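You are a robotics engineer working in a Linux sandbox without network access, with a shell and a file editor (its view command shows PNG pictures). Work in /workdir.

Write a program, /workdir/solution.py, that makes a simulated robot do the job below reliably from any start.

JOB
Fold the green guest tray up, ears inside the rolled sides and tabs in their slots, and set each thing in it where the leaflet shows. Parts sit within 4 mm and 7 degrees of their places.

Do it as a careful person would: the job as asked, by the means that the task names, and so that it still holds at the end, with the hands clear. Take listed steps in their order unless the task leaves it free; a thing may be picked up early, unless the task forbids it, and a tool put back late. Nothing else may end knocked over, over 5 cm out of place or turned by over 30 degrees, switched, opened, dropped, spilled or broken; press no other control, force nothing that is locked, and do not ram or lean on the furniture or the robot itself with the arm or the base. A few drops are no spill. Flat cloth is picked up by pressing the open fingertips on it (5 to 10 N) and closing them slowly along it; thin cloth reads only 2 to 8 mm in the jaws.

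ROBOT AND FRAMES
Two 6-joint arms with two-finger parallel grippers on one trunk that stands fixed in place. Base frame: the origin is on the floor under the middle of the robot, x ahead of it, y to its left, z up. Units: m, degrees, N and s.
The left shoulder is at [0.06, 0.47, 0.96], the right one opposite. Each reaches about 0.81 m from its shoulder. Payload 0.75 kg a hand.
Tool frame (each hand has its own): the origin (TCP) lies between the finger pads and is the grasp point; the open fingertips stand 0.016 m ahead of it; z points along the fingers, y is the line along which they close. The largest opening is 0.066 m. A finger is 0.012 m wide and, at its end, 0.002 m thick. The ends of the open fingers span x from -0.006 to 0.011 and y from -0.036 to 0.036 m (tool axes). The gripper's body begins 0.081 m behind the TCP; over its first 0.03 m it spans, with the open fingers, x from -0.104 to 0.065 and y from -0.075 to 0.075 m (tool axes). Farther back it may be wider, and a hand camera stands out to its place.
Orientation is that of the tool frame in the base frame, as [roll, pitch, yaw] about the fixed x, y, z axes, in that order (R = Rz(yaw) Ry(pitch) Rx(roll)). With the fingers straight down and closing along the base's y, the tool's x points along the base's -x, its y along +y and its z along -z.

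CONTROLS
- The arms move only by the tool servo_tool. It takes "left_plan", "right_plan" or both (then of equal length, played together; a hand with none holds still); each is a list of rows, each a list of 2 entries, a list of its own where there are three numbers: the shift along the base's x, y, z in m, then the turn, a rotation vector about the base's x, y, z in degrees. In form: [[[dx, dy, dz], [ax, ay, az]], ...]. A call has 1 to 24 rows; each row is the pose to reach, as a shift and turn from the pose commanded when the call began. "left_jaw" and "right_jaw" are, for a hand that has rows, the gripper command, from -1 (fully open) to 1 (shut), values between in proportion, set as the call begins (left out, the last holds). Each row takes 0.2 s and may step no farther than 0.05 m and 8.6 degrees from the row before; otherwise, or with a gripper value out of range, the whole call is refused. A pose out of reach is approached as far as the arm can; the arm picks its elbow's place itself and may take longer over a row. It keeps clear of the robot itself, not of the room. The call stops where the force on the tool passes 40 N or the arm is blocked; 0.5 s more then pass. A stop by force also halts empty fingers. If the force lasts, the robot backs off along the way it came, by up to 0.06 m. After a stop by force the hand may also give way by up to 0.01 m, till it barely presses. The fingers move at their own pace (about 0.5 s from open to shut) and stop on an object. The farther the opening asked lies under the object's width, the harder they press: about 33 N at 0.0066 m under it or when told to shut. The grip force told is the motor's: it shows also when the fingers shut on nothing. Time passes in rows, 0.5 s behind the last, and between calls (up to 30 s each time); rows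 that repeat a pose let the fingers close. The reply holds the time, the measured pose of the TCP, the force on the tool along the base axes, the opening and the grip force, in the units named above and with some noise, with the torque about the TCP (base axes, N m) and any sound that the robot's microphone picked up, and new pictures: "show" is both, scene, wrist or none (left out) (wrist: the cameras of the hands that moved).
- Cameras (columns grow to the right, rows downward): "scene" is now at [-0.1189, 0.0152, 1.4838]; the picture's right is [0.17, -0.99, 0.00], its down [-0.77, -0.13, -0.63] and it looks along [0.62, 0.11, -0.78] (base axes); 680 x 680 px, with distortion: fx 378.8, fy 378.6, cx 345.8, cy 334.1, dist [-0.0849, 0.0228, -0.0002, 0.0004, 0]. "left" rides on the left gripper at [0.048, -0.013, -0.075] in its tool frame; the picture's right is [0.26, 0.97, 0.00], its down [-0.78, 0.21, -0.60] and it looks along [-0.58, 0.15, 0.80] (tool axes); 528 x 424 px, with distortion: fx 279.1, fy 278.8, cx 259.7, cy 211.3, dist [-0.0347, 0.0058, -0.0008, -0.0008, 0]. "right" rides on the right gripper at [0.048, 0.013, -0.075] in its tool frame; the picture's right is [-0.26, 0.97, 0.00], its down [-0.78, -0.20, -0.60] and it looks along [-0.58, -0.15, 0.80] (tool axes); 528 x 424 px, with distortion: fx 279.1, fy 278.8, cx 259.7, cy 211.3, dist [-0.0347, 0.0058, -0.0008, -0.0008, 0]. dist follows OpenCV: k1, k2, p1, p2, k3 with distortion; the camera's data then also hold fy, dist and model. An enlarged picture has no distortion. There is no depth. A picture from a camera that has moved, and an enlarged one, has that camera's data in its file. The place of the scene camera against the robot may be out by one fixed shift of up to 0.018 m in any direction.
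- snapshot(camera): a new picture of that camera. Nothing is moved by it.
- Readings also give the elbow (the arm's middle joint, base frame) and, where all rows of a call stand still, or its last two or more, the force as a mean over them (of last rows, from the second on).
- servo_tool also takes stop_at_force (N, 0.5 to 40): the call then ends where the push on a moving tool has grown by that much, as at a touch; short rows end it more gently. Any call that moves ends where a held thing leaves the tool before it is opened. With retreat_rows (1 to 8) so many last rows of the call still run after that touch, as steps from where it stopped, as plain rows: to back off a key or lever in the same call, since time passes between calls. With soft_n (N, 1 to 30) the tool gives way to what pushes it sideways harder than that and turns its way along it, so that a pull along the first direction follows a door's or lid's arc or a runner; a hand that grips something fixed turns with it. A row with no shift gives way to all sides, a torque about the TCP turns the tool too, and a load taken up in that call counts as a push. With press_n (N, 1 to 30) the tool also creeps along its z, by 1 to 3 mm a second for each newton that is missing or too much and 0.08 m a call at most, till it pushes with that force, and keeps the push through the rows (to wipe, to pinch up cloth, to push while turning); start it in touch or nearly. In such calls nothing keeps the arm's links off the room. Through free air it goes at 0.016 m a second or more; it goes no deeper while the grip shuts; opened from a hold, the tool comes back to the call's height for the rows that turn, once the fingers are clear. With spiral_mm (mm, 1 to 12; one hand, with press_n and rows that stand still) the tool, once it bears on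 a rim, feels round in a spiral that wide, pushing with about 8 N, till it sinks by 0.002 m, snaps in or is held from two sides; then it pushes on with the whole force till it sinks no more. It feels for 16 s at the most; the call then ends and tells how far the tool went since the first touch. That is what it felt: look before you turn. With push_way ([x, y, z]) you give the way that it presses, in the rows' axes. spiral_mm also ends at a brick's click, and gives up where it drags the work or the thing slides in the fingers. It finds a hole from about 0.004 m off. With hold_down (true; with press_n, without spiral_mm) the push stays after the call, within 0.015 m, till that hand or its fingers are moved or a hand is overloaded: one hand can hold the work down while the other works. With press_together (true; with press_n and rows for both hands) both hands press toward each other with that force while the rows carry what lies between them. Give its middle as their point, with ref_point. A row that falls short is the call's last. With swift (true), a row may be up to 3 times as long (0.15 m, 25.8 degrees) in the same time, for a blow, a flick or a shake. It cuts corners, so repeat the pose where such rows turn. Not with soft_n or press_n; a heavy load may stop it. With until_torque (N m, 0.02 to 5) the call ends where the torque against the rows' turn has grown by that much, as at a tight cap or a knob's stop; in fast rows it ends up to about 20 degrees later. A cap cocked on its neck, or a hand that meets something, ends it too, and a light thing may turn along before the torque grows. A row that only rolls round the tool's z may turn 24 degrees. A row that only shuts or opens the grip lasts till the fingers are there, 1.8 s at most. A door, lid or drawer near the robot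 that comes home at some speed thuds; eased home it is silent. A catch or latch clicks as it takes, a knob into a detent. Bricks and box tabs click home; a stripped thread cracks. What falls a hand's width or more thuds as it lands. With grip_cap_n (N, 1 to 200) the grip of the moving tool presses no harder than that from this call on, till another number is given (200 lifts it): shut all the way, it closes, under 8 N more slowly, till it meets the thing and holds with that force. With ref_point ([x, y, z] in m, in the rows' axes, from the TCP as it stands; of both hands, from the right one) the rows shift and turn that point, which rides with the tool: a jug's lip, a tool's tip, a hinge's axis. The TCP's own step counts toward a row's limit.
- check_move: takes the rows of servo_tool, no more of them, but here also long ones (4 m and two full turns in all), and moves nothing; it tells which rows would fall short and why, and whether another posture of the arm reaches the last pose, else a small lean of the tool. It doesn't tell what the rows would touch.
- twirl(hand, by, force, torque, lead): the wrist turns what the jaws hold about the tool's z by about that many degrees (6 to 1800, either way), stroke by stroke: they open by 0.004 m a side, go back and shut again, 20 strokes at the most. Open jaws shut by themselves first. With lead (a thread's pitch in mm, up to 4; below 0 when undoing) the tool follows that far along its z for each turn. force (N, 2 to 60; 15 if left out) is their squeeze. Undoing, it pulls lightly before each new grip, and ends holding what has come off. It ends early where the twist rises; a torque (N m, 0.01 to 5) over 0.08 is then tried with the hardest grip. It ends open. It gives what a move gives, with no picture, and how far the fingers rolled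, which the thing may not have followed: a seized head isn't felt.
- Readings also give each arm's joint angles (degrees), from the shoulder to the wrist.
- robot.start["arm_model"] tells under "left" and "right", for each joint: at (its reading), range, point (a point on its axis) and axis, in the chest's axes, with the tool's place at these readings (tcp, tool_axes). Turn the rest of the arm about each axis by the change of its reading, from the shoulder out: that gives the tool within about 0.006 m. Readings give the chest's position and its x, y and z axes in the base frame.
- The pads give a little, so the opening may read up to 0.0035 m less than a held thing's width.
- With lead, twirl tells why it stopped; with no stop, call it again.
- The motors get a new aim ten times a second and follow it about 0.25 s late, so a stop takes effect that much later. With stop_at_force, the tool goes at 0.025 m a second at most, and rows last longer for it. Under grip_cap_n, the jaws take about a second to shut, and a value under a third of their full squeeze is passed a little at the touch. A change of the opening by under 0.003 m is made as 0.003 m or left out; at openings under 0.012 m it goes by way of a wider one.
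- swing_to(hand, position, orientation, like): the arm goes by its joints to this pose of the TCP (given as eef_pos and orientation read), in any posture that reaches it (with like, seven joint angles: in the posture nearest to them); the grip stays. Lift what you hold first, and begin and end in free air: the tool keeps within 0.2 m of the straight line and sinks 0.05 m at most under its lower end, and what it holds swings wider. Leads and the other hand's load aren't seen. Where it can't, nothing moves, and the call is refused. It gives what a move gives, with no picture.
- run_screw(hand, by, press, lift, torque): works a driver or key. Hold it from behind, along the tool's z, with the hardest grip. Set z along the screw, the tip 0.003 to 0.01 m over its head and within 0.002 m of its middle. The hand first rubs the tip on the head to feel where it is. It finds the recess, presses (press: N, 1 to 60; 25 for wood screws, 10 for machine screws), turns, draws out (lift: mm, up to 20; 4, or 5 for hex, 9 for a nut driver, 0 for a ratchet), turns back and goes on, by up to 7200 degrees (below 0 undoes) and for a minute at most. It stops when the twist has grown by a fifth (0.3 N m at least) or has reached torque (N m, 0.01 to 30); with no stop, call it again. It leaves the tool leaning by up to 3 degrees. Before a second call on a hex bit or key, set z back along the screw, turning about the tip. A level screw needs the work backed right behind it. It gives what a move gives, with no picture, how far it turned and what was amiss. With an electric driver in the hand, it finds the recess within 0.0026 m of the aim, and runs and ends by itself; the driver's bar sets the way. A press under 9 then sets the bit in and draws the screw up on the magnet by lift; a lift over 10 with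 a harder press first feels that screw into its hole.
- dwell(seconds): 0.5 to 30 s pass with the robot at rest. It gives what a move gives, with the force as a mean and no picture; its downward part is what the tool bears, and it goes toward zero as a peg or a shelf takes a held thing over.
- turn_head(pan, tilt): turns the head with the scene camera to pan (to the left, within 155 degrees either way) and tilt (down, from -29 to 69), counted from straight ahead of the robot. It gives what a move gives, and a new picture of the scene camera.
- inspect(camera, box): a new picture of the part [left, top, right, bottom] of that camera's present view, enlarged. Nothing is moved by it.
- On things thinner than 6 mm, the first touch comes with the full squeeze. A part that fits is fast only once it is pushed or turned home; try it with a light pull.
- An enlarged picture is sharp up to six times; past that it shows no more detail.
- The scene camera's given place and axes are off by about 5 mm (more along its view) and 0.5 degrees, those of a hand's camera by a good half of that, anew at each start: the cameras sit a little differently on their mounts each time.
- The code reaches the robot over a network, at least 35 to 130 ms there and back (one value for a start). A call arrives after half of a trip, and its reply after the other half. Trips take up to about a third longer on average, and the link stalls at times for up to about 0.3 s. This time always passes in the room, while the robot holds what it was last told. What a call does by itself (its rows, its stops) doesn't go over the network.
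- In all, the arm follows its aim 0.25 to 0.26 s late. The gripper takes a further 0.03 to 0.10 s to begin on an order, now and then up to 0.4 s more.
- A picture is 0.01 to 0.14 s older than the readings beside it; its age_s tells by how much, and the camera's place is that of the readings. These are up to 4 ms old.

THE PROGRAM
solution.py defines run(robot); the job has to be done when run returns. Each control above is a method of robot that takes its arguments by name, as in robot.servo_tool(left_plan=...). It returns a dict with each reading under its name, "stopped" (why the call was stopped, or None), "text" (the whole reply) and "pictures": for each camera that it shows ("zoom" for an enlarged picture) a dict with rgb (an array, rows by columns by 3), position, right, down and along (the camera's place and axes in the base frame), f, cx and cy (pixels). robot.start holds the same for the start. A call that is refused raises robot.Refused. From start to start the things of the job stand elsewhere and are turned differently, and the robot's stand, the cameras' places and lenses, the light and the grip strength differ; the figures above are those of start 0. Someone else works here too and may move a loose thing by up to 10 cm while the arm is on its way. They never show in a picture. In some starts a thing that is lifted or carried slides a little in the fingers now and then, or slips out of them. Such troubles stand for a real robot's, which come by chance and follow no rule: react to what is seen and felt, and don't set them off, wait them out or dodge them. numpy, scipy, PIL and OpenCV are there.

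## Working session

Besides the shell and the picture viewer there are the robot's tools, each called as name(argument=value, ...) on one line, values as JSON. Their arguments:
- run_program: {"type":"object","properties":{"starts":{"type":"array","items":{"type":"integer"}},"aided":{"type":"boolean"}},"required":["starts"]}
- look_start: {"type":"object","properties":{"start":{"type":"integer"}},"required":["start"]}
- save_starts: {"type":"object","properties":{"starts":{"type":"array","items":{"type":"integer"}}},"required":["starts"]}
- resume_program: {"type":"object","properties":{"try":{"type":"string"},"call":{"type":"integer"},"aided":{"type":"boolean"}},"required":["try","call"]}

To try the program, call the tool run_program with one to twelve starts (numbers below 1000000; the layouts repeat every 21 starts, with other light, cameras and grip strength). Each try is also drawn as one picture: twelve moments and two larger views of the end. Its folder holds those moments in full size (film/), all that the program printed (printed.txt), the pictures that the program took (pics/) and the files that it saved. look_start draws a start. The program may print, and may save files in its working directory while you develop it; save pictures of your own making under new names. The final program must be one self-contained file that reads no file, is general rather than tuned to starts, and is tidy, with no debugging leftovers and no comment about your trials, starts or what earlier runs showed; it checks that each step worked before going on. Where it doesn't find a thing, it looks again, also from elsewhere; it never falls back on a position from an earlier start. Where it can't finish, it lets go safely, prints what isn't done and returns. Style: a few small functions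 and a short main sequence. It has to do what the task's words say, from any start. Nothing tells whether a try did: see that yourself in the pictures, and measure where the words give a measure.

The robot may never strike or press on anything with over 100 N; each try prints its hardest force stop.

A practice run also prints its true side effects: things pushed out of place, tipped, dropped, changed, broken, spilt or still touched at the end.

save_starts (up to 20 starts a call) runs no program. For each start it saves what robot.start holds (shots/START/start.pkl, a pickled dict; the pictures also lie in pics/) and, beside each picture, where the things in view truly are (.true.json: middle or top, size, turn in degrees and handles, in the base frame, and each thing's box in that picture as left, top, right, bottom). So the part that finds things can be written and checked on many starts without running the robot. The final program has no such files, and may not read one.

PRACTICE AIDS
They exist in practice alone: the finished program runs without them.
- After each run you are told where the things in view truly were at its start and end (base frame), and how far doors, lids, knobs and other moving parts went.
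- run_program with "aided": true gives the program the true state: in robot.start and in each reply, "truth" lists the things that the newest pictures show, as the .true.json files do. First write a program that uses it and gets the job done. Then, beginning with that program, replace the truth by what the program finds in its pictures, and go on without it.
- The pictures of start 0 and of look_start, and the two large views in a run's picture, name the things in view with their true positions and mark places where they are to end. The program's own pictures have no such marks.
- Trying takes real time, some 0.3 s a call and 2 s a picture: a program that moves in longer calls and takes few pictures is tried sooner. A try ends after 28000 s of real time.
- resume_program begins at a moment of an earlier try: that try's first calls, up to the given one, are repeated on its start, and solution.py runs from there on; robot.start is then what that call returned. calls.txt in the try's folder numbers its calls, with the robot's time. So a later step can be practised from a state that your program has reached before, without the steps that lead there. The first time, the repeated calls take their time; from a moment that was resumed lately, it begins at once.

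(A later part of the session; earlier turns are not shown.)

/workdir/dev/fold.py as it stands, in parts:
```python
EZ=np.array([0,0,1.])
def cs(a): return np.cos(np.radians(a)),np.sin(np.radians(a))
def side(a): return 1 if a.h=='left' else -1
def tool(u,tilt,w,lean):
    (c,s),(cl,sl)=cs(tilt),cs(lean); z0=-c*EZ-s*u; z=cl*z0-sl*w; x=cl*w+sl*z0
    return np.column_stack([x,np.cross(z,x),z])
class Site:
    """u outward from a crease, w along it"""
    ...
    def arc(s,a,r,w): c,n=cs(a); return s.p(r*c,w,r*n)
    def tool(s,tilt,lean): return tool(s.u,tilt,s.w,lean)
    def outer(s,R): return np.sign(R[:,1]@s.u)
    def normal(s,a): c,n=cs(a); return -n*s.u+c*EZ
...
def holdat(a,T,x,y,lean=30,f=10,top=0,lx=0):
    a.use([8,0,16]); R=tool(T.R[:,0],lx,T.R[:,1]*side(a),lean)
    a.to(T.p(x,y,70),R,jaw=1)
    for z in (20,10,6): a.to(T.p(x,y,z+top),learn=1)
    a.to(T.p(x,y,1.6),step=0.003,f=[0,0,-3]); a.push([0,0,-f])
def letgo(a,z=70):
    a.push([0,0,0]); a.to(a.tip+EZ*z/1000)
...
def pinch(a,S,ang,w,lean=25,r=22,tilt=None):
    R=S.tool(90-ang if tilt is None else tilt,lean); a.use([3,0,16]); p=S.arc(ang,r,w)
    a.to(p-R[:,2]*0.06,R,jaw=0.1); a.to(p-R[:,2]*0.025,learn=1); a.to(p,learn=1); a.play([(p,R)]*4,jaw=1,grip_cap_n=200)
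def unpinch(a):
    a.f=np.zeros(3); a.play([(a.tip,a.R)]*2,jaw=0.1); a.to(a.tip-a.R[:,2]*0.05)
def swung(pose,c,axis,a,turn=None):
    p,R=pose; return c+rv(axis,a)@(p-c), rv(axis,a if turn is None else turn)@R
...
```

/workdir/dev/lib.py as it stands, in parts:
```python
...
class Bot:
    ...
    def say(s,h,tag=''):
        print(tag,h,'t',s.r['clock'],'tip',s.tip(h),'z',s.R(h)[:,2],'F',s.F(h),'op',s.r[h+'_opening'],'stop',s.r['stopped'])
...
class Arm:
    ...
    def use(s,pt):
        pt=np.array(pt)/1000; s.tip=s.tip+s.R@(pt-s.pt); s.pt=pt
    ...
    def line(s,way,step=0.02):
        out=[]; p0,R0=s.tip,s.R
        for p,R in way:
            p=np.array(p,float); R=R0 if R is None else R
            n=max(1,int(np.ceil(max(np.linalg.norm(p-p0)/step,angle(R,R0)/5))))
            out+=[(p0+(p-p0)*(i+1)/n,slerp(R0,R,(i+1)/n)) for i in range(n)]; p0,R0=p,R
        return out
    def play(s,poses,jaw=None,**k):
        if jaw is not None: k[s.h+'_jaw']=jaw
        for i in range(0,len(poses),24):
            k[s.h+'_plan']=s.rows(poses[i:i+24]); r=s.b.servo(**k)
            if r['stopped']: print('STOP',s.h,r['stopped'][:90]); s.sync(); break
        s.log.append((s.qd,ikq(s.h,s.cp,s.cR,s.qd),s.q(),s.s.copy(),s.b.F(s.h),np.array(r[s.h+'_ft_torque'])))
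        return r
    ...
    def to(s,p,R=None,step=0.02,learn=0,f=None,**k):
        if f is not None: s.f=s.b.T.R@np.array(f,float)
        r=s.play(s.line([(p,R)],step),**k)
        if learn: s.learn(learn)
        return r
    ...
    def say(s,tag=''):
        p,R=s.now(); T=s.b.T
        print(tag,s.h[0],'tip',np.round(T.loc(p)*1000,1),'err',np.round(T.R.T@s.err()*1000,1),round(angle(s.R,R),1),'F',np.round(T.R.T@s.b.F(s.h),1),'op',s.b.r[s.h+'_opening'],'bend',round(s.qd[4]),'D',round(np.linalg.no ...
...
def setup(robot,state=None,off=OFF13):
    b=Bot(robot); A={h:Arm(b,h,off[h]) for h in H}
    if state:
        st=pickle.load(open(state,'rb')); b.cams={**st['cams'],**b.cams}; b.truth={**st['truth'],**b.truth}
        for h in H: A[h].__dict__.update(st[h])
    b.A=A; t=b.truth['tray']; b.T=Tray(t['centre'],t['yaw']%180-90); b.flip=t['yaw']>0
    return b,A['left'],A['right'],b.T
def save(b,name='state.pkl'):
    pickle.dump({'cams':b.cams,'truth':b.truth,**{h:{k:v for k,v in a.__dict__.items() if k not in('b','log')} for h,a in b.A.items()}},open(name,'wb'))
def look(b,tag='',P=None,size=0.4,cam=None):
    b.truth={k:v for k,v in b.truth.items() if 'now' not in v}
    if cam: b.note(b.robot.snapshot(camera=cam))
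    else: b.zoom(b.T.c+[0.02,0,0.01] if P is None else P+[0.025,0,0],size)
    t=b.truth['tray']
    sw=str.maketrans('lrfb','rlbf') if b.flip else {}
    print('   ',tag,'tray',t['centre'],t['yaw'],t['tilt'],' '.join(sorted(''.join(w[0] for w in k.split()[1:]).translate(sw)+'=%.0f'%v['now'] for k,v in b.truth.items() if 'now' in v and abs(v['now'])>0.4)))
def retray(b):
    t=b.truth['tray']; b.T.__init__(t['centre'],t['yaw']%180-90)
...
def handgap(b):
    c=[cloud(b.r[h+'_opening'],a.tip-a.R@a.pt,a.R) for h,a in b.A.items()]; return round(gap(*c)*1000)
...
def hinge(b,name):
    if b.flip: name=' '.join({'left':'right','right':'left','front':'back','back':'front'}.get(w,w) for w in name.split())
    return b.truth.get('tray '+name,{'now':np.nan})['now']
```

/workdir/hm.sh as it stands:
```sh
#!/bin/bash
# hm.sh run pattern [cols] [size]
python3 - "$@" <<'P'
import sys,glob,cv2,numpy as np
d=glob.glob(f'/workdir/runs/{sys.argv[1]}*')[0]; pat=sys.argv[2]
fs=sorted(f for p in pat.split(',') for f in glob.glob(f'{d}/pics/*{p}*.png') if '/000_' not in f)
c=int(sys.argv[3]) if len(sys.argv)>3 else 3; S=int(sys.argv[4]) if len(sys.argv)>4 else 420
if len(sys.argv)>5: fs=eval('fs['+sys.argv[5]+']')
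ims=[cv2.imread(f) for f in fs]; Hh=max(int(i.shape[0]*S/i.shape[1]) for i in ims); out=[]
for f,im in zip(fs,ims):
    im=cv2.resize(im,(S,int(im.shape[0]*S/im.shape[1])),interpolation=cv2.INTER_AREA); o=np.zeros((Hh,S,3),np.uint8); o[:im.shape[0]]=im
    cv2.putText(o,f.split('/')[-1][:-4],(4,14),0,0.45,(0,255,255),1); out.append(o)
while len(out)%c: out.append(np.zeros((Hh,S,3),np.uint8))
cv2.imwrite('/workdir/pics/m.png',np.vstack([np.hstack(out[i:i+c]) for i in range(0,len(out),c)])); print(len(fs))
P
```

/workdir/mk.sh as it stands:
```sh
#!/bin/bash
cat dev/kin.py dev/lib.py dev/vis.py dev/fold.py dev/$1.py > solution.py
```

```bash
cd /workdir; cat >> dev/fold.py <<'P'
def ear(b,B,fx,gap=10,lean=12):
    T=b.T; sg=side(B); al=hinge(b,'front wall' if fx<0 else 'back wall'); S=Site(T,(fx,0),(0,sg),56)
    n=S.normal(al); P=lambda r,be,h=15:S.arc(al,h,103.5+r*cs(be)[0])+n*r*cs(be)[1]/1000
    R=S.tool(0,lean); o=S.outer(R); B.use([3,0,16])
    B.to(P(38,-30,75),R,jaw=1); B.to(P(38,-30),learn=1)
    B.play(B.line([(P(36,be),None) for be in range(-20,91,10)],0.006)); look(b,'90',cam=B.h)
    p=B.tip; B.use([3,-o*33,16]); B.to(p,jaw=-1,step=0.012)
    R=S.tool(90-al,lean); B.play(B.line([(P(34,be),R) for be in range(100,141,10)],0.006)); look(b,'140',cam=B.h); B.say()
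    for op in (45,30,20,gap):
        B.use([3,0,16]); B.to(P(27,180)+n*(op/2-3)/1000,jaw=1-op/33,step=0.01); look(b,op,cam=B.h)
    B.say(); print('gap',handgap(b))
    B.to(P(27,180)+n*0.025,jaw=-1); B.to(B.tip-B.R[:,2]*0.06); look(b,'free',cam=B.h)
P
cat > dev/e17.py <<'P'
def run(robot):
    b,L,R,T=setup(robot,'/workdir/runs/025_start13/state.pkl')
    print([ (j['range']) for j in pickle.load(open('/workdir/shots/13/start.pkl','rb'))['arm_model']['left']['joints']] if 0 else '')
    L.to(L.tip+[0,0.05,0.04])
    holdat(R,T,0,-50,25,f=5); R.say()
    ear(b,L,-1); ear(b,L,1,gap=3); letgo(R); look(b); save(b)
P
./mk.sh e17; python3 -c "
import pickle;m=pickle.load(open('shots/13/start.pkl','rb'))['arm_model']['left'];print(m)" | cut -c1-1200
```

```text
{'at': [40.94, 9.7, 0.0, 92.68, -0.03, 78.59, 40.72], 'range': [[-175.0, 175.0], [-104.0, 70.0], [0.0, 0.0], [2.0, 178.0], [-175.0, 175.0], [-105.0, 126.0], [-175.0, 175.0]], 'point': [[0.06, 0.47, -0.048], [0.06, 0.47, 0.0], [0.06, 0.47, 0.0], [0.1425, 0.3984, 0.2857], [0.2901, 0.2704, 0.2428], [0.3639, 0.2064, 0.2213], [0.3626, 0.2076, 0.1166]], 'axis': [[0.0, 0.0, -1.0], [0.6553, 0.7554, 0.0], [0.0, 0.0, 0.0], [0.6553, 0.7554, 0.0], [-0.7378, 0.64, 0.2144], [0.6554, 0.7553, 0.0006], [0.0125, -0.0116, 0.9999]], 'slides': [False, False, False, False, False, False, False], 'tcp': [0.3615, 0.2087, 0.0216], 'tool_axes': [[-0.9999, 0.003, 0.0117], [0.0032, 0.9999, 0.0116], [-0.0117, 0.0116, -0.9999]]}
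```

resume_program(try="025_start13", call=88, aided=true)

```text
start 13: the program ran to its end; ended at 157 s after 46 calls; force stops 0; side effects: none; picture: runs/026_start13/film.png
truly, at the start (base frame, m): green guest tray middle [0.446, 0.026, 0.741], turned 92.0 degrees; mouthwash middle [0.43, -0.191, 0.776], turned -98.0 degrees; hand lotion middle [0.634, 0.318, 0.776], turned -48.0 degrees; guest soap middle [0.378, 0.306, 0.751], turned -73.0 degrees; cotton pad box middle [0.346, -0.195, 0.752], turned -174.0 degrees; lip balm tin middle [0.456, 0.304, 0.75], turned -111.0 degrees; green guest tray left back ear middle [0.374, -0.104, 0.741], turned to 0.0 degrees (shut 90.0, open 0.0); green guest tray right back ear middle [0.366, 0.151, 0.741], turned to 0.0 degrees (shut 90.0, open 0.0); green guest tray left outer wall middle [0.45, -0.101, 0.741], turned to 0.0 degrees (shut 90.0, open 0.0); green guest tray right inner wall middle [0.44, 0.199, 0.741], turned to -0.0 degrees (shut 90.0, open 0.0); green guest tray left wall top middle [0.451, -0.124, 0.741], turned to -0.0 degrees (shut 90.0, open 0.0); green guest tray right wall top middle [0.441, 0.176, 0.741], turned to -0.0 degrees (shut 90.0, open 0.0); green guest tray back wall middle [0.369, 0.023, 0.741], turned to -0.0 degrees (shut 90.0, open 0.0); green guest tray left inner wall middle [0.451, -0.147, 0.741], turned to -0.0 degrees (shut 90.0, open 0.0); green guest tray right outer wall middle [0.442, 0.153, 0.741], turned to 0.0 degrees (shut 90.0, open 0.0); green guest tray right front ear middle [0.517, 0.156, 0.741], turned to 0.0 degrees (shut 90.0, open 0.0)
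truly, at the end (base frame, m): green guest tray middle [0.365, 0.035, 0.741], turned 95.0 degrees; mouthwash middle [0.43, -0.191, 0.776], turned -98.0 degrees; hand lotion middle [0.634, 0.318, 0.776], turned -48.0 degrees; guest soap middle [0.378, 0.306, 0.751], turned -73.0 degrees; cotton pad box middle [0.346, -0.195, 0.752], turned -174.0 degrees; lip balm tin middle [0.456, 0.304, 0.75], turned -111.0 degrees; green guest tray right front ear middle [0.402, 0.145, 0.77], turned to 85.1 degrees (shut 90.0, open 0.0); green guest tray front wall middle [0.432, 0.041, 0.759], turned to 57.0 degrees (shut 90.0, open 0.0); green guest tray left outer wall middle [0.376, -0.091, 0.741], turned to 1.0 degrees (shut 90.0, open 0.0); green guest tray right outer wall middle [0.354, 0.162, 0.741], turned to 0.1 degrees (shut 90.0, open 0.0); green guest tray back wall middle [0.29, 0.029, 0.75], turned to 26.2 degrees (shut 90.0, open 0.0); green guest tray left front ear middle [0.442, -0.086, 0.757], turned to -0.2 degrees (shut 90.0, open 0.0); green guest tray right wall top middle [0.351, 0.185, 0.741], turned to -0.1 degrees (shut 90.0, open 0.0); green guest tray left wall top middle [0.378, -0.114, 0.742], turned to -0.0 degrees (shut 90.0, open 0.0); green guest tray left back ear middle [0.302, -0.098, 0.749], turned to -1.6 degrees (shut 90.0, open 0.0); green guest tray right back ear middle [0.293, 0.129, 0.771], turned to 99.0 degrees (shut 90.0, open 0.0)
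truly, parts that move: green guest tray left back ear turns from 90 (shut) to 0 (open) degrees: 0 at the start, -5.8 to 0.4 on the way, -1.6 at the end; green guest tray right back ear turns from 90 (shut) to 0 (open) degrees: 0 at the start, -5.8 to 172 on the way, 99 at the end; green guest tray left outer wall turns from 90 (shut) to 0 (open) degrees: 0 at the start, 0 to 1.2 on the way, 1 at the end; green guest tray right inner wall turns from 90 (shut) to 0 (open) degrees: -0 at the start, -0 to -0 on the way, -0 at the end; green guest tray left wall top turns from 90 (shut) to 0 (open) degrees: -0 at the start, -0.1 to -0 on the way, -0 at the end; green guest tray right wall top turns from 90 (shut) to 0 (open) degrees: -0 at the start, -0.1 to -0 on the way, -0.1 at the end; green guest tray back wall turns from 90 (shut) to 0 (open) degrees: -0 at the start, -1.3 to 86.5 on the way, 26.2 at the end; green guest tray left inner wall turns from 90 (shut) to 0 (open) degrees: -0 at the start, -0.1 to -0 on the way, -0.1 at the end

 r tip [  0.5 -52.6  -0.8] err [ 0.5 -2.6 -2.4] 1.0 F [1.7 3.  7. ] op 0.0 bend 37 D 0.483
    90 tray [0.37, 0.032, 0.741] 94.0 0 bw=76 fw=86 lbe=-1 lfe=105 rbe=-1 rfe=-6
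    140 tray [0.37, 0.032, 0.741] 94.0 0 bw=76 fw=-1 lbe=-1 lfe=172 rbe=-1
 l tip [-29.1  86.   20.6] err [ 9.3  8.6 -0. ] 0.7 F [-2.  11.9  9.3] op 0.065 bend 21 D 0.386
    45 tray [0.371, 0.032, 0.741] 94.0 0 bw=76 fw=23 lbe=-1 lfe=166 rbe=-1 rfe=-1
    30 tray [0.371, 0.032, 0.741] 94.0 0 bw=76 fw=25 lbe=-1 lfe=166 rbe=-1 rfe=-2
    20 tray [0.371, 0.032, 0.741] 94.0 0 bw=76 fw=26 lbe=-1 lfe=166 rbe=-1 rfe=-2
    10 tray [0.371, 0.032, 0.741] 94.0 0 bw=76 fw=26 lbe=-1 lfe=165 rbe=-1 rfe=-2
 l tip [-55.9  78.9  15.3] err [ 1.7  2.4 -0.5] 0.6 F [ 4.4 -6.1 -4.3] op 0.0099 bend 22 D 0.378
gap 41
    free tray [0.37, 0.032, 0.741] 94.0 0 bw=76 fw=26 lbe=-1 lfe=100 rbe=-1 rfe=-2
    90 tray [0.37, 0.032, 0.741] 94.0 0 bw=85 fw=26 lbe=110 lfe=99 rbe=-1 rfe=-2
    140 tray [0.37, 0.032, 0.741] 93.0 0 bw=31 fw=26 lbe=126 lfe=99 rbe=-1 rfe=-2
 l tip [34.4 75.5 18.4] err [-3.9 -2.  -2.2] 0.4 F [-9.5  7.6  1.8] op 0.0659 bend 63 D 0.498
    45 tray [0.36, 0.036, 0.742] 98.0 0 bw=23 fw=26 lbe=131 lfe=99 rbe=-1 rfe=-1
    30 tray [0.362, 0.036, 0.743] 97.0 1 bw=23 fw=26 lbe=132 lfe=99 rfe=-0 row=1
    20 tray [0.363, 0.035, 0.743] 96.0 1 bw=22 fw=26 lbe=132 lfe=99 rfe=-1 row=1
    3 tray [0.366, 0.035, 0.742] 94.0 1 bw=21 fw=26 lbe=134 lfe=99 rfe=-1 row=1
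 l tip [60.7 77.3 11.2] err [-0.3  0.8 -3.8] 2.5 F [-7.6  4.  -0.5] op 0.0493 bend 62 D 0.515
gap 44
    free tray [0.364, 0.035, 0.741] 95.0 0 bw=57 fw=26 lbe=85 lfe=99 rfe=-2 row=1
     tray [0.365, 0.035, 0.741] 95.0 0 bw=57 fw=26 lbe=85 lfe=99 rfe=-2 row=1
```

```bash
cd /workdir; python3 - <<'P'
s=open('dev/fold.py').read()
s=s[:s.index('def ear(')]
s+='''def ear(b,B,fx,gap=16,lean=12):
    T=b.T; sg=side(B); al=hinge(b,'front wall' if fx<0 else 'back wall'); S=Site(T,(fx,0),(0,sg),56)
    P=lambda n,v,h=16:S.arc(al,h,103.5+v)+S.normal(al)*n/1000
    R=S.tool(90-al,lean); B.use([3,0,16])
    B.to(P(-22,32,75),R,jaw=1); B.to(P(-22,32),learn=1)
    B.play(B.line([(P(36*cs(be)[1],36*cs(be)[0]),None) for be in range(-20,61,10)],0.006)); look(b,'60',cam=B.h)
    B.to(P(13.5,16),jaw=1-38/33,step=0.006)
    B.to(P(14.5,-2),step=0.004); look(b,'mid',cam=B.h)
    B.to(P(16,-22),step=0.004); look(b,'in',cam=B.h); B.say()
    for op in (27,gap):
        B.to(P(op/2-2,-22),jaw=1-op/33,step=0.01); look(b,op,cam=B.h)
    B.say()
    B.to(P(16,-22),jaw=1-38/33,step=0.005); look(b,'open',cam=B.h); B.to(P(16,-22,70)); look(b,'free',cam=B.h)
'''
open('dev/fold.py','w').write(s)
P
cat > dev/e17.py <<'P'
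def run(robot):
    b,L,R,T=setup(robot,'/workdir/runs/025_start13/state.pkl')
    L.to(L.tip+[0,0.05,0.04])
    holdat(R,T,0,-50,25,f=5)
    ear(b,L,-1); ear(b,L,1,gap=20); letgo(R); look(b); retray(b)
    R.to(T.p(0,-120,90)); holdat(L,T,0,45,22,f=5)
    ear(b,R,-1,gap=12); ear(b,R,1,gap=16); letgo(L); look(b); retray(b)
    save(b)
P
./mk.sh e17
```

```text
(no output)
```

resume_program(try="025_start13", call=88, aided=true)

```text
start 13: the program ran to its end; ended at 199 s after 88 calls; force stops 0; side effects: none; picture: runs/027_start13/film.png
truly, at the start (base frame, m): green guest tray middle [0.446, 0.026, 0.741], turned 92.0 degrees; mouthwash middle [0.43, -0.191, 0.776], turned -98.0 degrees; hand lotion middle [0.634, 0.318, 0.776], turned -48.0 degrees; guest soap middle [0.378, 0.306, 0.751], turned -73.0 degrees; cotton pad box middle [0.346, -0.195, 0.752], turned -174.0 degrees; lip balm tin middle [0.456, 0.304, 0.75], turned -111.0 degrees; green guest tray left back ear middle [0.374, -0.104, 0.741], turned to 0.0 degrees (shut 90.0, open 0.0); green guest tray right back ear middle [0.366, 0.151, 0.741], turned to 0.0 degrees (shut 90.0, open 0.0); green guest tray left outer wall middle [0.45, -0.101, 0.741], turned to 0.0 degrees (shut 90.0, open 0.0); green guest tray right inner wall middle [0.44, 0.199, 0.741], turned to -0.0 degrees (shut 90.0, open 0.0); green guest tray left wall top middle [0.451, -0.124, 0.741], turned to -0.0 degrees (shut 90.0, open 0.0); green guest tray right wall top middle [0.441, 0.176, 0.741], turned to -0.0 degrees (shut 90.0, open 0.0); green guest tray back wall middle [0.369, 0.023, 0.741], turned to -0.0 degrees (shut 90.0, open 0.0); green guest tray left inner wall middle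 [0.451, -0.147, 0.741], turned to -0.0 degrees (shut 90.0, open 0.0); green guest tray right outer wall middle [0.442, 0.153, 0.741], turned to 0.0 degrees (shut 90.0, open 0.0); green guest tray right front ear middle [0.517, 0.156, 0.741], turned to 0.0 degrees (shut 90.0, open 0.0)
truly, at the end (base frame, m): green guest tray middle [0.384, 0.026, 0.741], turned 83.0 degrees; mouthwash middle [0.43, -0.191, 0.776], turned -98.0 degrees; guest soap middle [0.378, 0.306, 0.751], turned -73.0 degrees; cotton pad box middle [0.346, -0.195, 0.752], turned -174.0 degrees; lip balm tin middle [0.456, 0.304, 0.75], turned -111.0 degrees; green guest tray left front ear middle [0.417, -0.102, 0.763], turned to 35.8 degrees (shut 90.0, open 0.0); green guest tray front wall middle [0.445, 0.019, 0.762], turned to 76.6 degrees (shut 90.0, open 0.0); green guest tray right front ear middle [0.439, 0.137, 0.765], turned to 56.5 degrees (shut 90.0, open 0.0); green guest tray back wall middle [0.322, 0.033, 0.761], turned to 70.0 degrees (shut 90.0, open 0.0); green guest tray right back ear middle [0.349, 0.154, 0.764], turned to 34.9 degrees (shut 90.0, open 0.0); green guest tray left outer wall middle [0.37, -0.1, 0.741], turned to 0.6 degrees (shut 90.0, open 0.0); green guest tray left back ear middle [0.332, -0.073, 0.768], turned to 87.4 degrees (shut 90.0, open 0.0); green guest tray right outer wall middle [0.399, 0.152, 0.741], turned to 0.8 degrees (shut 90.0, open 0.0); green guest tray left wall top middle [0.367, -0.124, 0.741], turned to -0.0 degrees (shut 90.0, open 0.0); green guest tray right wall top middle [0.402, 0.175, 0.742], turned to -0.1 degrees (shut 90.0, open 0.0); green guest tray left inner wall middle [0.364, -0.146, 0.742], turned to -0.1 degrees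 (shut 90.0, open 0.0)
truly, parts that move: green guest tray left back ear turns from 90 (shut) to 0 (open) degrees: 0 at the start, -5.7 to 168.4 on the way, 87.4 at the end; green guest tray right back ear turns from 90 (shut) to 0 (open) degrees: 0 at the start, -5.7 to 71.9 on the way, 34.9 at the end; green guest tray left outer wall turns from 90 (shut) to 0 (open) degrees: 0 at the start, 0 to 0.9 on the way, 0.6 at the end; green guest tray right inner wall turns from 90 (shut) to 0 (open) degrees: -0 at the start, -0 to -0 on the way, -0 at the end; green guest tray left wall top turns from 90 (shut) to 0 (open) degrees: -0 at the start, -0.1 to -0 on the way, -0 at the end; green guest tray right wall top turns from 90 (shut) to 0 (open) degrees: -0 at the start, -0.1 to -0 on the way, -0.1 at the end; green guest tray back wall turns from 90 (shut) to 0 (open) degrees: -0 at the start, -0 to 86.8 on the way, 70 at the end; green guest tray left inner wall turns from 90 (shut) to 0 (open) degrees: -0 at the start, -0.1 to -0 on the way, -0.1 at the end
w=79 fw=77 lbe=94 lfe=35 rbe=-1 rfe=-6
    in tray [0.382, 0.028, 0.741] 87.0 0 bw=80 fw=77 lbe=100 lfe=35 rbe=-1 rfe=-6
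 l tip [58.9 98.1 21. ] err [14.6 16.6  0.9] 2.8 F [-7.8 16.8  7. ] op 0.0381 bend 60 D 0.499
    27 tray [0.383, 0.027, 0.741] 86.0 0 bw=85 fw=77 lbe=101 lfe=35 rbe=-1 rfe=-6
    20 tray [0.383, 0.027, 0.741] 86.0 0 bw=85 fw=77 lbe=102 lfe=35 rbe=-1 rfe=-6
 l tip [66.2 97.9 18.8] err [14.2 16.4  0.6] 2.6 F [-7.2 13.1  4.9] op 0.0202 bend 61 D 0.505
    open tray [0.383, 0.027, 0.741] 86.0 0 bw=88 fw=77 lbe=100 lfe=35 rbe=-1 rfe=-6
    free tray [0.385, 0.025, 0.741] 84.0 0 bw=76 fw=77 lbe=57 lfe=35 low=1 rbe=-1 rfe=-6 row=1
     tray [0.385, 0.026, 0.741] 84.0 0 bw=76 fw=77 lbe=57 lfe=35 low=1 rbe=-1 rfe=-6 row=1
    60 tray [0.385, 0.026, 0.741] 84.0 0 bw=76 fw=86 lbe=57 lfe=35 low=1 rbe=-1 rfe=67 row=1
    mid tray [0.385, 0.026, 0.741] 84.0 0 bw=76 fw=78 lbe=57 lfe=35 low=1 rfe=107 row=1
    in tray [0.385, 0.026, 0.741] 84.0 0 bw=76 fw=76 lbe=57 lfe=35 low=1 rfe=132 row=1
 r tip [-44.8 -84.   14.7] err [-0.8 -2.5 -5.3] 0.6 F [-3.9 -7.3  1.9] op 0.0381 bend 31 D 0.439
    27 tray [0.385, 0.026, 0.741] 84.0 0 bw=76 fw=72 lbe=57 lfe=35 low=1 rfe=141 row=1
    12 tray [0.385, 0.026, 0.741] 84.0 0 bw=76 fw=71 lbe=57 lfe=35 low=1 rfe=168 row=1
 r tip [-54.9 -82.8  12.4] err [ 0.9 -1.3 -4.9] 0.4 F [ 3.5  8.3 -3.8] op 0.0102 bend 31 D 0.435
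    open tray [0.385, 0.026, 0.741] 84.0 0 bw=76 fw=71 lbe=57 lfe=35 low=1 rfe=133 row=1
    free tray [0.385, 0.026, 0.741] 84.0 0 bw=76 fw=70 lbe=57 lfe=35 low=1 rfe=88 row=1
    60 tray [0.385, 0.026, 0.741] 84.0 0 bw=84 fw=70 lbe=57 lfe=35 low=1 rbe=73 rfe=87 row=1
    mid tray [0.385, 0.026, 0.741] 84.0 0 bw=77 fw=70 lbe=57 lfe=35 low=1 rbe=36 rfe=87 row=1
    in tray [0.385, 0.026, 0.741] 84.0 0 bw=78 fw=70 lbe=57 lfe=35 low=1 rbe=36 rfe=87 row=1
 r tip [ 46.5 -84.3  19.6] err [ 2.4 -2.8 -0.5] 0.7 F [-7.9 -9.6  2.2] op 0.0381 bend 66 D 0.542
    27 tray [0.385, 0.026, 0.741] 84.0 0 bw=82 fw=70 lbe=57 lfe=35 low=1 rbe=36 rfe=87 row=1
    16 tray [0.384, 0.026, 0.741] 83.0 0 bw=78 fw=70 lbe=57 lfe=35 low=1 rbe=36 rfe=87 row=1
 r tip [ 54.1 -82.8  16.4] err [ 0.2 -1.3 -1.4] 0.5 F [-10.   -9.6   2.1] op 0.0163 bend 67 D 0.549
    open tray [0.384, 0.026, 0.741] 83.0 0 bw=77 fw=70 lbe=57 lfe=35 low=1 rbe=36 rfe=87 row=1
    free tray [0.384, 0.026, 0.741] 83.0 0 bw=77 fw=70 lbe=56 lfe=35 low=1 rbe=36 rfe=87 row=1
     tray [0.384, 0.026, 0.741] 83.0 0 bw=77 fw=70 lbe=56 lfe=35 low=1 rbe=36 rfe=87 row=1
```

```bash
cd /workdir; head -14 runs/027_start13/printed.txt; ./hm.sh 027 left,right 4 380 "[0,1,2,7,8,9,21,22,23][0]:0" >/dev/null; python3 - <<'P'
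import glob,cv2,numpy as np
fs=sorted(f for f in glob.glob('/workdir/runs/027*/pics/*.png') if '/000_' not in f)
print([f.split('/')[-1][:-4] for f in fs])
sel=[fs[i] for i in (0,1,2,7,8,9,22,23)]
ims=[cv2.resize(cv2.imread(f),(396,318)) for f in sel]
cv2.imwrite('/workdir/pics/m.png',np.vstack([np.hstack(ims[:4]),np.hstack(ims[4:])]))
P
```

```text
    60 tray [0.37, 0.032, 0.741] 94.0 0 bw=76 fw=87 lbe=-1 lfe=72 rbe=-1 rfe=-6
    mid tray [0.37, 0.032, 0.741] 93.0 0 bw=76 fw=77 lfe=35 rbe=-1 rfe=-6
    in tray [0.37, 0.032, 0.741] 93.0 0 bw=76 fw=77 lfe=35 rbe=-1 rfe=-6
 l tip [-42.7  83.7  18.1] err [ 1.6  2.2 -2.1] 0.2 F [-2.4  5.   0.7] op 0.0381 bend 23 D 0.379
    27 tray [0.372, 0.032, 0.741] 93.0 0 bw=76 fw=77 lfe=35 rbe=-1 rfe=-6
    16 tray [0.373, 0.032, 0.741] 92.0 0 bw=76 fw=77 lfe=35 rbe=-1 rfe=-6
 l tip [-51.9  81.9  16.2] err [ 2.1  0.4 -1.6] 0.2 F [ 3.7 -6.9 -4.6] op 0.016 bend 22 D 0.375
    open tray [0.373, 0.032, 0.741] 92.0 0 bw=76 fw=77 lfe=35 rbe=-1 rfe=-6
    free tray [0.373, 0.032, 0.741] 92.0 0 bw=76 fw=77 lfe=35 rbe=-1 rfe=-6
    60 tray [0.373, 0.032, 0.741] 92.0 0 bw=84 fw=77 lbe=74 lfe=35 rbe=-1 rfe=-6
    mid tray [0.376, 0.03, 0.741] 90.0 0 bw=79 fw=77 lbe=94 lfe=35 rbe=-1 rfe=-6
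    in tray [0.382, 0.028, 0.741] 87.0 0 bw=80 fw=77 lbe=100 lfe=35 rbe=-1 rfe=-6
 l tip [58.9 98.1 21. ] err [14.6 16.6  0.9] 2.8 F [-7.8 16.8  7. ] op 0.0381 bend 60 D 0.499
    27 tray [0.383, 0.027, 0.741] 86.0 0 bw=85 fw=77 lbe=101 lfe=35 rbe=-1 rfe=-6
['110_left', '123_left', '126_left', '128_left', '130_left', '133_left', '135_left', '137_left', '142_left', '146_left', '148_left', '150_left', '152_left', '154_left', '156_left', '160_zoom', '172_right', '176_right', '178_right', '180_right', '182_right', '184_right', '187_right', '191_right', '195_right', '197_right', '199_right', '201_right', '203_right', '205_right', '209_zoom']Traceback (most recent call last):
  File "<stdin>", line 6, in <module>
ValueError: max() iterable argument is empty
```

View /workdir/pics/m.png

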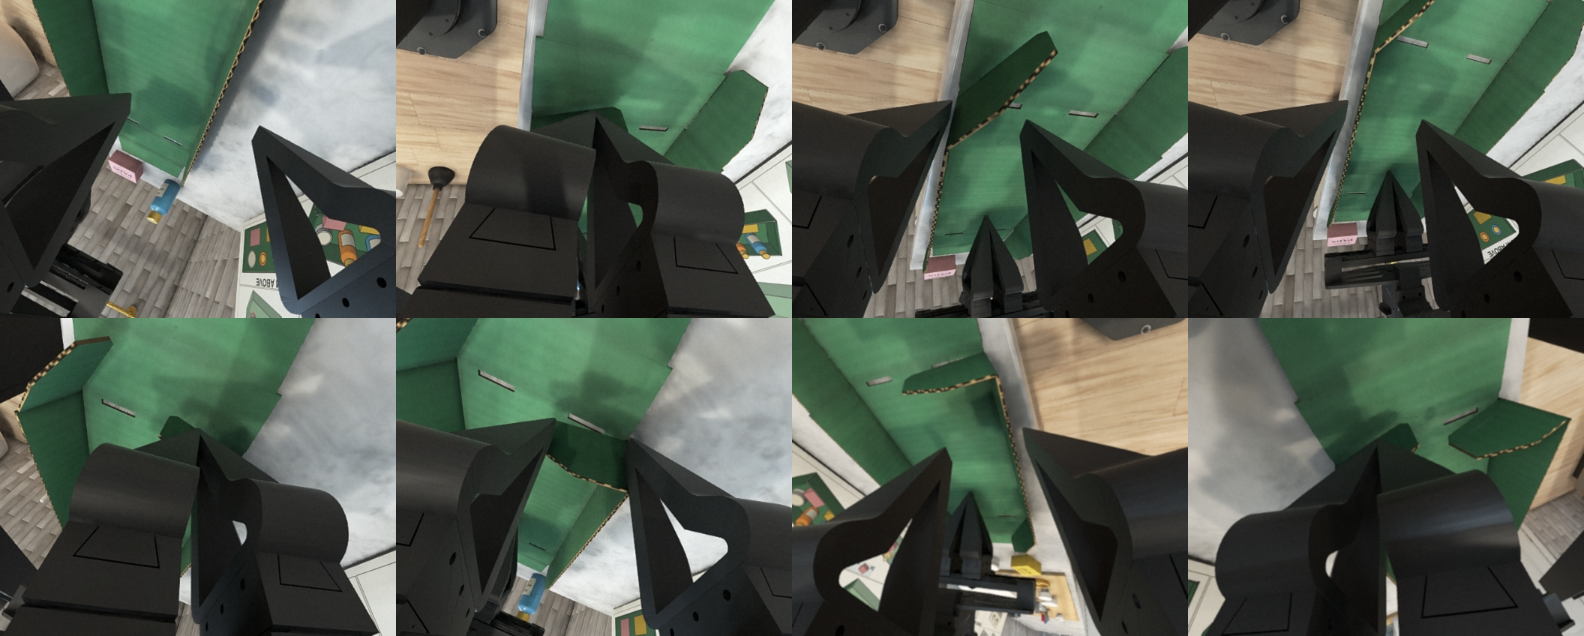

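```bash
cd /workdir; python3 - <<'P'
s=open('dev/fold.py').read()
s=s[:s.index('def ear(')]
s+='''def ear(b,B,fx,gap=12,lean=12,show=0):
    T=b.T; sg=side(B); al=hinge(b,'front wall' if fx<0 else 'back wall'); S=Site(T,(fx,0),(0,sg),56)
    P=lambda n,v,h=18:S.arc(al,h,103.5+v)+S.normal(al)*n/1000
    R=S.tool(6,lean); B.use([3,0,16]); L=lambda t:show and look(b,t,cam=B.h)
    B.to(P(-25-23,30,80),R,jaw=1-46/33); B.to(P(-25-23,30),learn=1)
    B.play(B.line([(P(n-23,v),None) for n,v in ((8,30),(24,19),(31,0))],0.006)); L('90')
    B.play(B.line([(P(15,-10),None),(P(15,-24),None)],0.004),jaw=1-36/33); L('in')
    for op in (24,gap):
        B.to(P(op/2-1,-24),jaw=1-op/33,step=0.01)
    L('shut'); B.say()
    B.to(P(gap/2-1,-20,75),step=0.01); look(b,'free',cam=B.h)
'''
open('dev/fold.py','w').write(s)
P
cat > dev/e17.py <<'P'
def run(robot):
    b,L,R,T=setup(robot,'/workdir/runs/025_start13/state.pkl')
    L.to(L.tip+[0,0.05,0.04])
    holdat(R,T,0,-50,25,f=9)
    ear(b,L,-1,show=1); ear(b,L,1,show=1); letgo(R); retray(b)
    R.to(T.p(0,-120,90)); holdat(L,T,0,45,22,f=9)
    ear(b,R,-1); ear(b,R,1); letgo(L); look(b); retray(b)
    save(b)
P
./mk.sh e17
```

```text
(no output)
```

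resume_program(try="025_start13", call=88, aided=true)

```text
start 13: the program ran to its end; ended at 185 s after 57 calls; force stops 0; side effects: none; picture: runs/028_start13/film.png
truly, at the start (base frame, m): green guest tray middle [0.446, 0.026, 0.741], turned 92.0 degrees; mouthwash middle [0.43, -0.191, 0.776], turned -98.0 degrees; hand lotion middle [0.634, 0.318, 0.776], turned -48.0 degrees; guest soap middle [0.378, 0.306, 0.751], turned -73.0 degrees; cotton pad box middle [0.346, -0.195, 0.752], turned -174.0 degrees; lip balm tin middle [0.456, 0.304, 0.75], turned -111.0 degrees; green guest tray left back ear middle [0.374, -0.104, 0.741], turned to 0.0 degrees (shut 90.0, open 0.0); green guest tray right back ear middle [0.366, 0.151, 0.741], turned to 0.0 degrees (shut 90.0, open 0.0); green guest tray left outer wall middle [0.45, -0.101, 0.741], turned to 0.0 degrees (shut 90.0, open 0.0); green guest tray right inner wall middle [0.44, 0.199, 0.741], turned to -0.0 degrees (shut 90.0, open 0.0); green guest tray left wall top middle [0.451, -0.124, 0.741], turned to -0.0 degrees (shut 90.0, open 0.0); green guest tray right wall top middle [0.441, 0.176, 0.741], turned to -0.0 degrees (shut 90.0, open 0.0); green guest tray back wall middle [0.369, 0.023, 0.741], turned to -0.0 degrees (shut 90.0, open 0.0); green guest tray left inner wall middle [0.451, -0.147, 0.741], turned to -0.0 degrees (shut 90.0, open 0.0); green guest tray right outer wall middle [0.442, 0.153, 0.741], turned to 0.0 degrees (shut 90.0, open 0.0); green guest tray right front ear middle [0.517, 0.156, 0.741], turned to 0.0 degrees (shut 90.0, open 0.0)
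truly, at the end (base frame, m): green guest tray middle [0.37, 0.032, 0.741], turned 94.0 degrees; mouthwash middle [0.43, -0.191, 0.776], turned -98.0 degrees; hand lotion middle [0.634, 0.318, 0.776], turned -48.0 degrees; guest soap middle [0.378, 0.306, 0.751], turned -73.0 degrees; cotton pad box middle [0.346, -0.195, 0.752], turned -174.0 degrees; lip balm tin middle [0.456, 0.304, 0.75], turned -111.0 degrees; green guest tray left front ear middle [0.414, -0.069, 0.766], turned to 89.7 degrees (shut 90.0, open 0.0); green guest tray right front ear middle [0.401, 0.138, 0.766], turned to 88.9 degrees (shut 90.0, open 0.0); green guest tray right back ear middle [0.325, 0.133, 0.766], turned to 88.3 degrees (shut 90.0, open 0.0); green guest tray front wall middle [0.431, 0.035, 0.762], turned to 76.7 degrees (shut 90.0, open 0.0); green guest tray back wall middle [0.309, 0.028, 0.761], turned to 74.1 degrees (shut 90.0, open 0.0); green guest tray left outer wall middle [0.378, -0.095, 0.741], turned to 0.1 degrees (shut 90.0, open 0.0); green guest tray right outer wall middle [0.362, 0.158, 0.741], turned to 0.4 degrees (shut 90.0, open 0.0); green guest tray left back ear middle [0.338, -0.075, 0.766], turned to 88.6 degrees (shut 90.0, open 0.0); green guest tray left wall top middle [0.379, -0.118, 0.741], turned to -0.0 degrees (shut 90.0, open 0.0); green guest tray right wall top middle [0.361, 0.182, 0.741], turned to -0.1 degrees (shut 90.0, open 0.0)
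truly, parts that move: green guest tray left back ear turns from 90 (shut) to 0 (open) degrees: 0 at the start, -5.7 to 164.7 on the way, 88.6 at the end; green guest tray right back ear turns from 90 (shut) to 0 (open) degrees: 0 at the start, -5.7 to 162.9 on the way, 88.3 at the end; green guest tray left outer wall turns from 90 (shut) to 0 (open) degrees: 0 at the start, 0 to 0.1 on the way, 0.1 at the end; green guest tray right inner wall turns from 90 (shut) to 0 (open) degrees: -0 at the start, -0 to -0 on the way, -0 at the end; green guest tray left wall top turns from 90 (shut) to 0 (open) degrees: -0 at the start, -0.1 to -0 on the way, -0 at the end; green guest tray right wall top turns from 90 (shut) to 0 (open) degrees: -0 at the start, -0.1 to -0 on the way, -0.1 at the end; green guest tray back wall turns from 90 (shut) to 0 (open) degrees: -0 at the start, -0 to 84.1 on the way, 74.1 at the end; green guest tray left inner wall turns from 90 (shut) to 0 (open) degrees: -0 at the start, -0.1 to -0 on the way, -0.1 at the end
    90 tray [0.37, 0.032, 0.741] 94.0 0 bw=76 fw=84 lfe=103 rbe=-1 rfe=-6
    in tray [0.37, 0.032, 0.741] 94.0 0 bw=76 fw=79 lfe=132 rbe=-1 rfe=-6
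    shut tray [0.37, 0.032, 0.741] 93.0 0 bw=76 fw=83 lfe=163 rbe=-1 rfe=-6
 l tip [-54.9  78.1  19.8] err [ 0.6 -1.4  0.3] 0.9 F [ 3.7 -7.3 -4.2] op 0.0118 bend 28 D 0.39
    free tray [0.37, 0.032, 0.741] 93.0 0 bw=76 fw=77 lfe=88 rbe=-1 rfe=-6
    90 tray [0.37, 0.032, 0.741] 93.0 0 bw=83 fw=77 lbe=104 lfe=88 rbe=-1 rfe=-6
    in tray [0.37, 0.032, 0.741] 93.0 0 bw=76 fw=77 lbe=134 lfe=88 rbe=-1 rfe=-6
    shut tray [0.37, 0.032, 0.741] 94.0 0 bw=77 fw=77 lbe=164 lfe=88 rbe=-1 rfe=-6
 l tip [54.9 80.9 18.4] err [-0.5  1.4 -1.1] 0.2 F [-7.2  6.7  1.5] op 0.0118 bend 52 D 0.488
    free tray [0.37, 0.032, 0.741] 94.0 0 bw=75 fw=77 lbe=89 lfe=88 rbe=-1 rfe=-6
 r tip [-53.9 -79.1  18.4] err [ 1.2  0.4 -1.1] 0.4 F [ 6.7  8.  -4.4] op 0.0122 bend 35 D 0.444
    free tray [0.37, 0.032, 0.741] 94.0 0 bw=75 fw=74 lbe=89 lfe=88 rfe=89
 r tip [ 57.5 -81.9  18. ] err [ 1.6 -2.4 -1.5] 0.3 F [-6.  -5.   1.8] op 0.0096 bend 64 D 0.552
    free tray [0.37, 0.032, 0.741] 94.0 0 bw=77 fw=74 lbe=89 lfe=88 rbe=90 rfe=89
     tray [0.37, 0.032, 0.741] 94.0 0 bw=77 fw=74 lbe=89 lfe=88 rbe=90 rfe=89
```

```bash
cd /workdir; tail -1 runs/028_start13/calls.txt; cat >> dev/fold.py <<'P'
def precrease_end(b,B,top=62,lean=8,w=0,slide=40):
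    T=b.T; sg=side(B); F=Site(T,(-1,0),(0,sg),56); pinch(B,F,hinge(b,'front wall'),w,lean=lean)
    g=(B.tip,B.R); c=T.p(0,105*sg,0.8); ax=-sg*T.R[:,0]
    def path(angs):
        out=[]
        for a in angs:
            p,R=swung(g,c,ax,a); out.append((p-sg*T.R[:,1]*slide/1000*(1-cs(a)[0])/(1-cs(top)[0]),R))
        return out
    B.f=np.array([0,0,-1.]); B.play(path(np.arange(2,31,2))); look(b,'30'); B.say()
    B.play(path(np.arange(32,top+1,2))); look(b,'top'); B.say()
    B.f=np.zeros(3); B.play(path(np.r_[np.arange(top,0,-3),0])); unpinch(B); look(b,'free'); retray(b)
def raise_end(b,B,w=0,top=115):
    T=b.T; sg=side(B); S=Site(T,(0,sg),(-1,0),105); a0=hinge(b,('left' if sg>0 else 'right')+' outer wall')
    R=S.tool(22,0); B.use([3,S.outer(R)*33,16]); e=88*np.array(cs(a0))
    B.to(S.p(e[0]+6,w,e[1]+40),R,jaw=-1); B.to(S.p(e[0]+3,w,e[1]-14),learn=1); B.say(); print('gap',handgap(b))
    B.to(S.p(45,w,28),step=0.005); look(b,'45',cam=B.h)
    B.to(S.arc(60,33,w),step=0.005); look(b,'60',cam=B.h)
    B.play(B.line([(S.arc(a,33,w),None) for a in range(70,top+1,5)],0.005)); look(b,'top',cam=B.h); B.say(); print('gap',handgap(b))
    B.to(S.arc(45,36,w),step=0.008); B.to(B.tip+B.R[:,2]*-0.07); look(b,'free',cam=B.h)
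def roll_end(b,B,w=0):
    T=b.T; sg=side(B); S=Site(T,(0,sg),(-1,0),105); a0=hinge(b,('left' if sg>0 else 'right')+' outer wall')
    R=S.tool(18,0); o=S.outer(R); op=50; B.use([3,-o*op/2,16])
    B.to(S.arc(a0-14,120,w),R,jaw=1-op/33); B.to(S.arc(a0-12,76,w),learn=1); B.say()
    B.play(B.line([(S.arc(a,76,w),None) for a in np.linspace(a0-5,85,5)],0.006)); look(b,'85',cam=B.h)
    Q=lambda g,r=29:S.p(-3-r*cs(g)[1],w,43+r*cs(g)[0])
    B.play(B.line([(Q(g),S.tool(18*max(0,1-g/80),0)) for g in range(15,61,15)],0.004)); look(b,'60',cam=B.h)
    B.play(B.line([(Q(g),S.tool(18*max(0,1-g/80),0)) for g in range(75,106,15)],0.004)); look(b,'105',cam=B.h); B.say(); print('gap',handgap(b))
    for op,z in ((38,29),(28,22),(18,17),(10,15),(0,15)):
        B.use([3,0,16]); B.to(S.p(min(-2.5,op/2-32) if op>30 else -2.5-op*0.25,w,z),jaw=1-op/33,step=0.003); look(b,op,cam=B.h); print(b.r['text'][-200:] if 'click' in b.r['text'] else '')
    B.say()
    B.to(B.tip,jaw=0); B.to(B.tip+EZ*0.07); look(b,'free',cam=B.h)
P
cat > dev/e18.py <<'P'
def run(robot):
    b,L,R,T=setup(robot,'/workdir/runs/028_start13/state.pkl')
    R.to(T.p(0,-200,150))
    precrease_end(b,L); save(b,'s1.pkl'); L.to(T.p(0,130,110))
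    holdat(R,T,0,-50,25,f=9)
    raise_end(b,L); save(b,'s2.pkl'); print('time',b.r['clock'])
    roll_end(b,L); letgo(R); look(b)
    save(b)
P
./mk.sh e18
```

```text
145 184.7 s inspect
```

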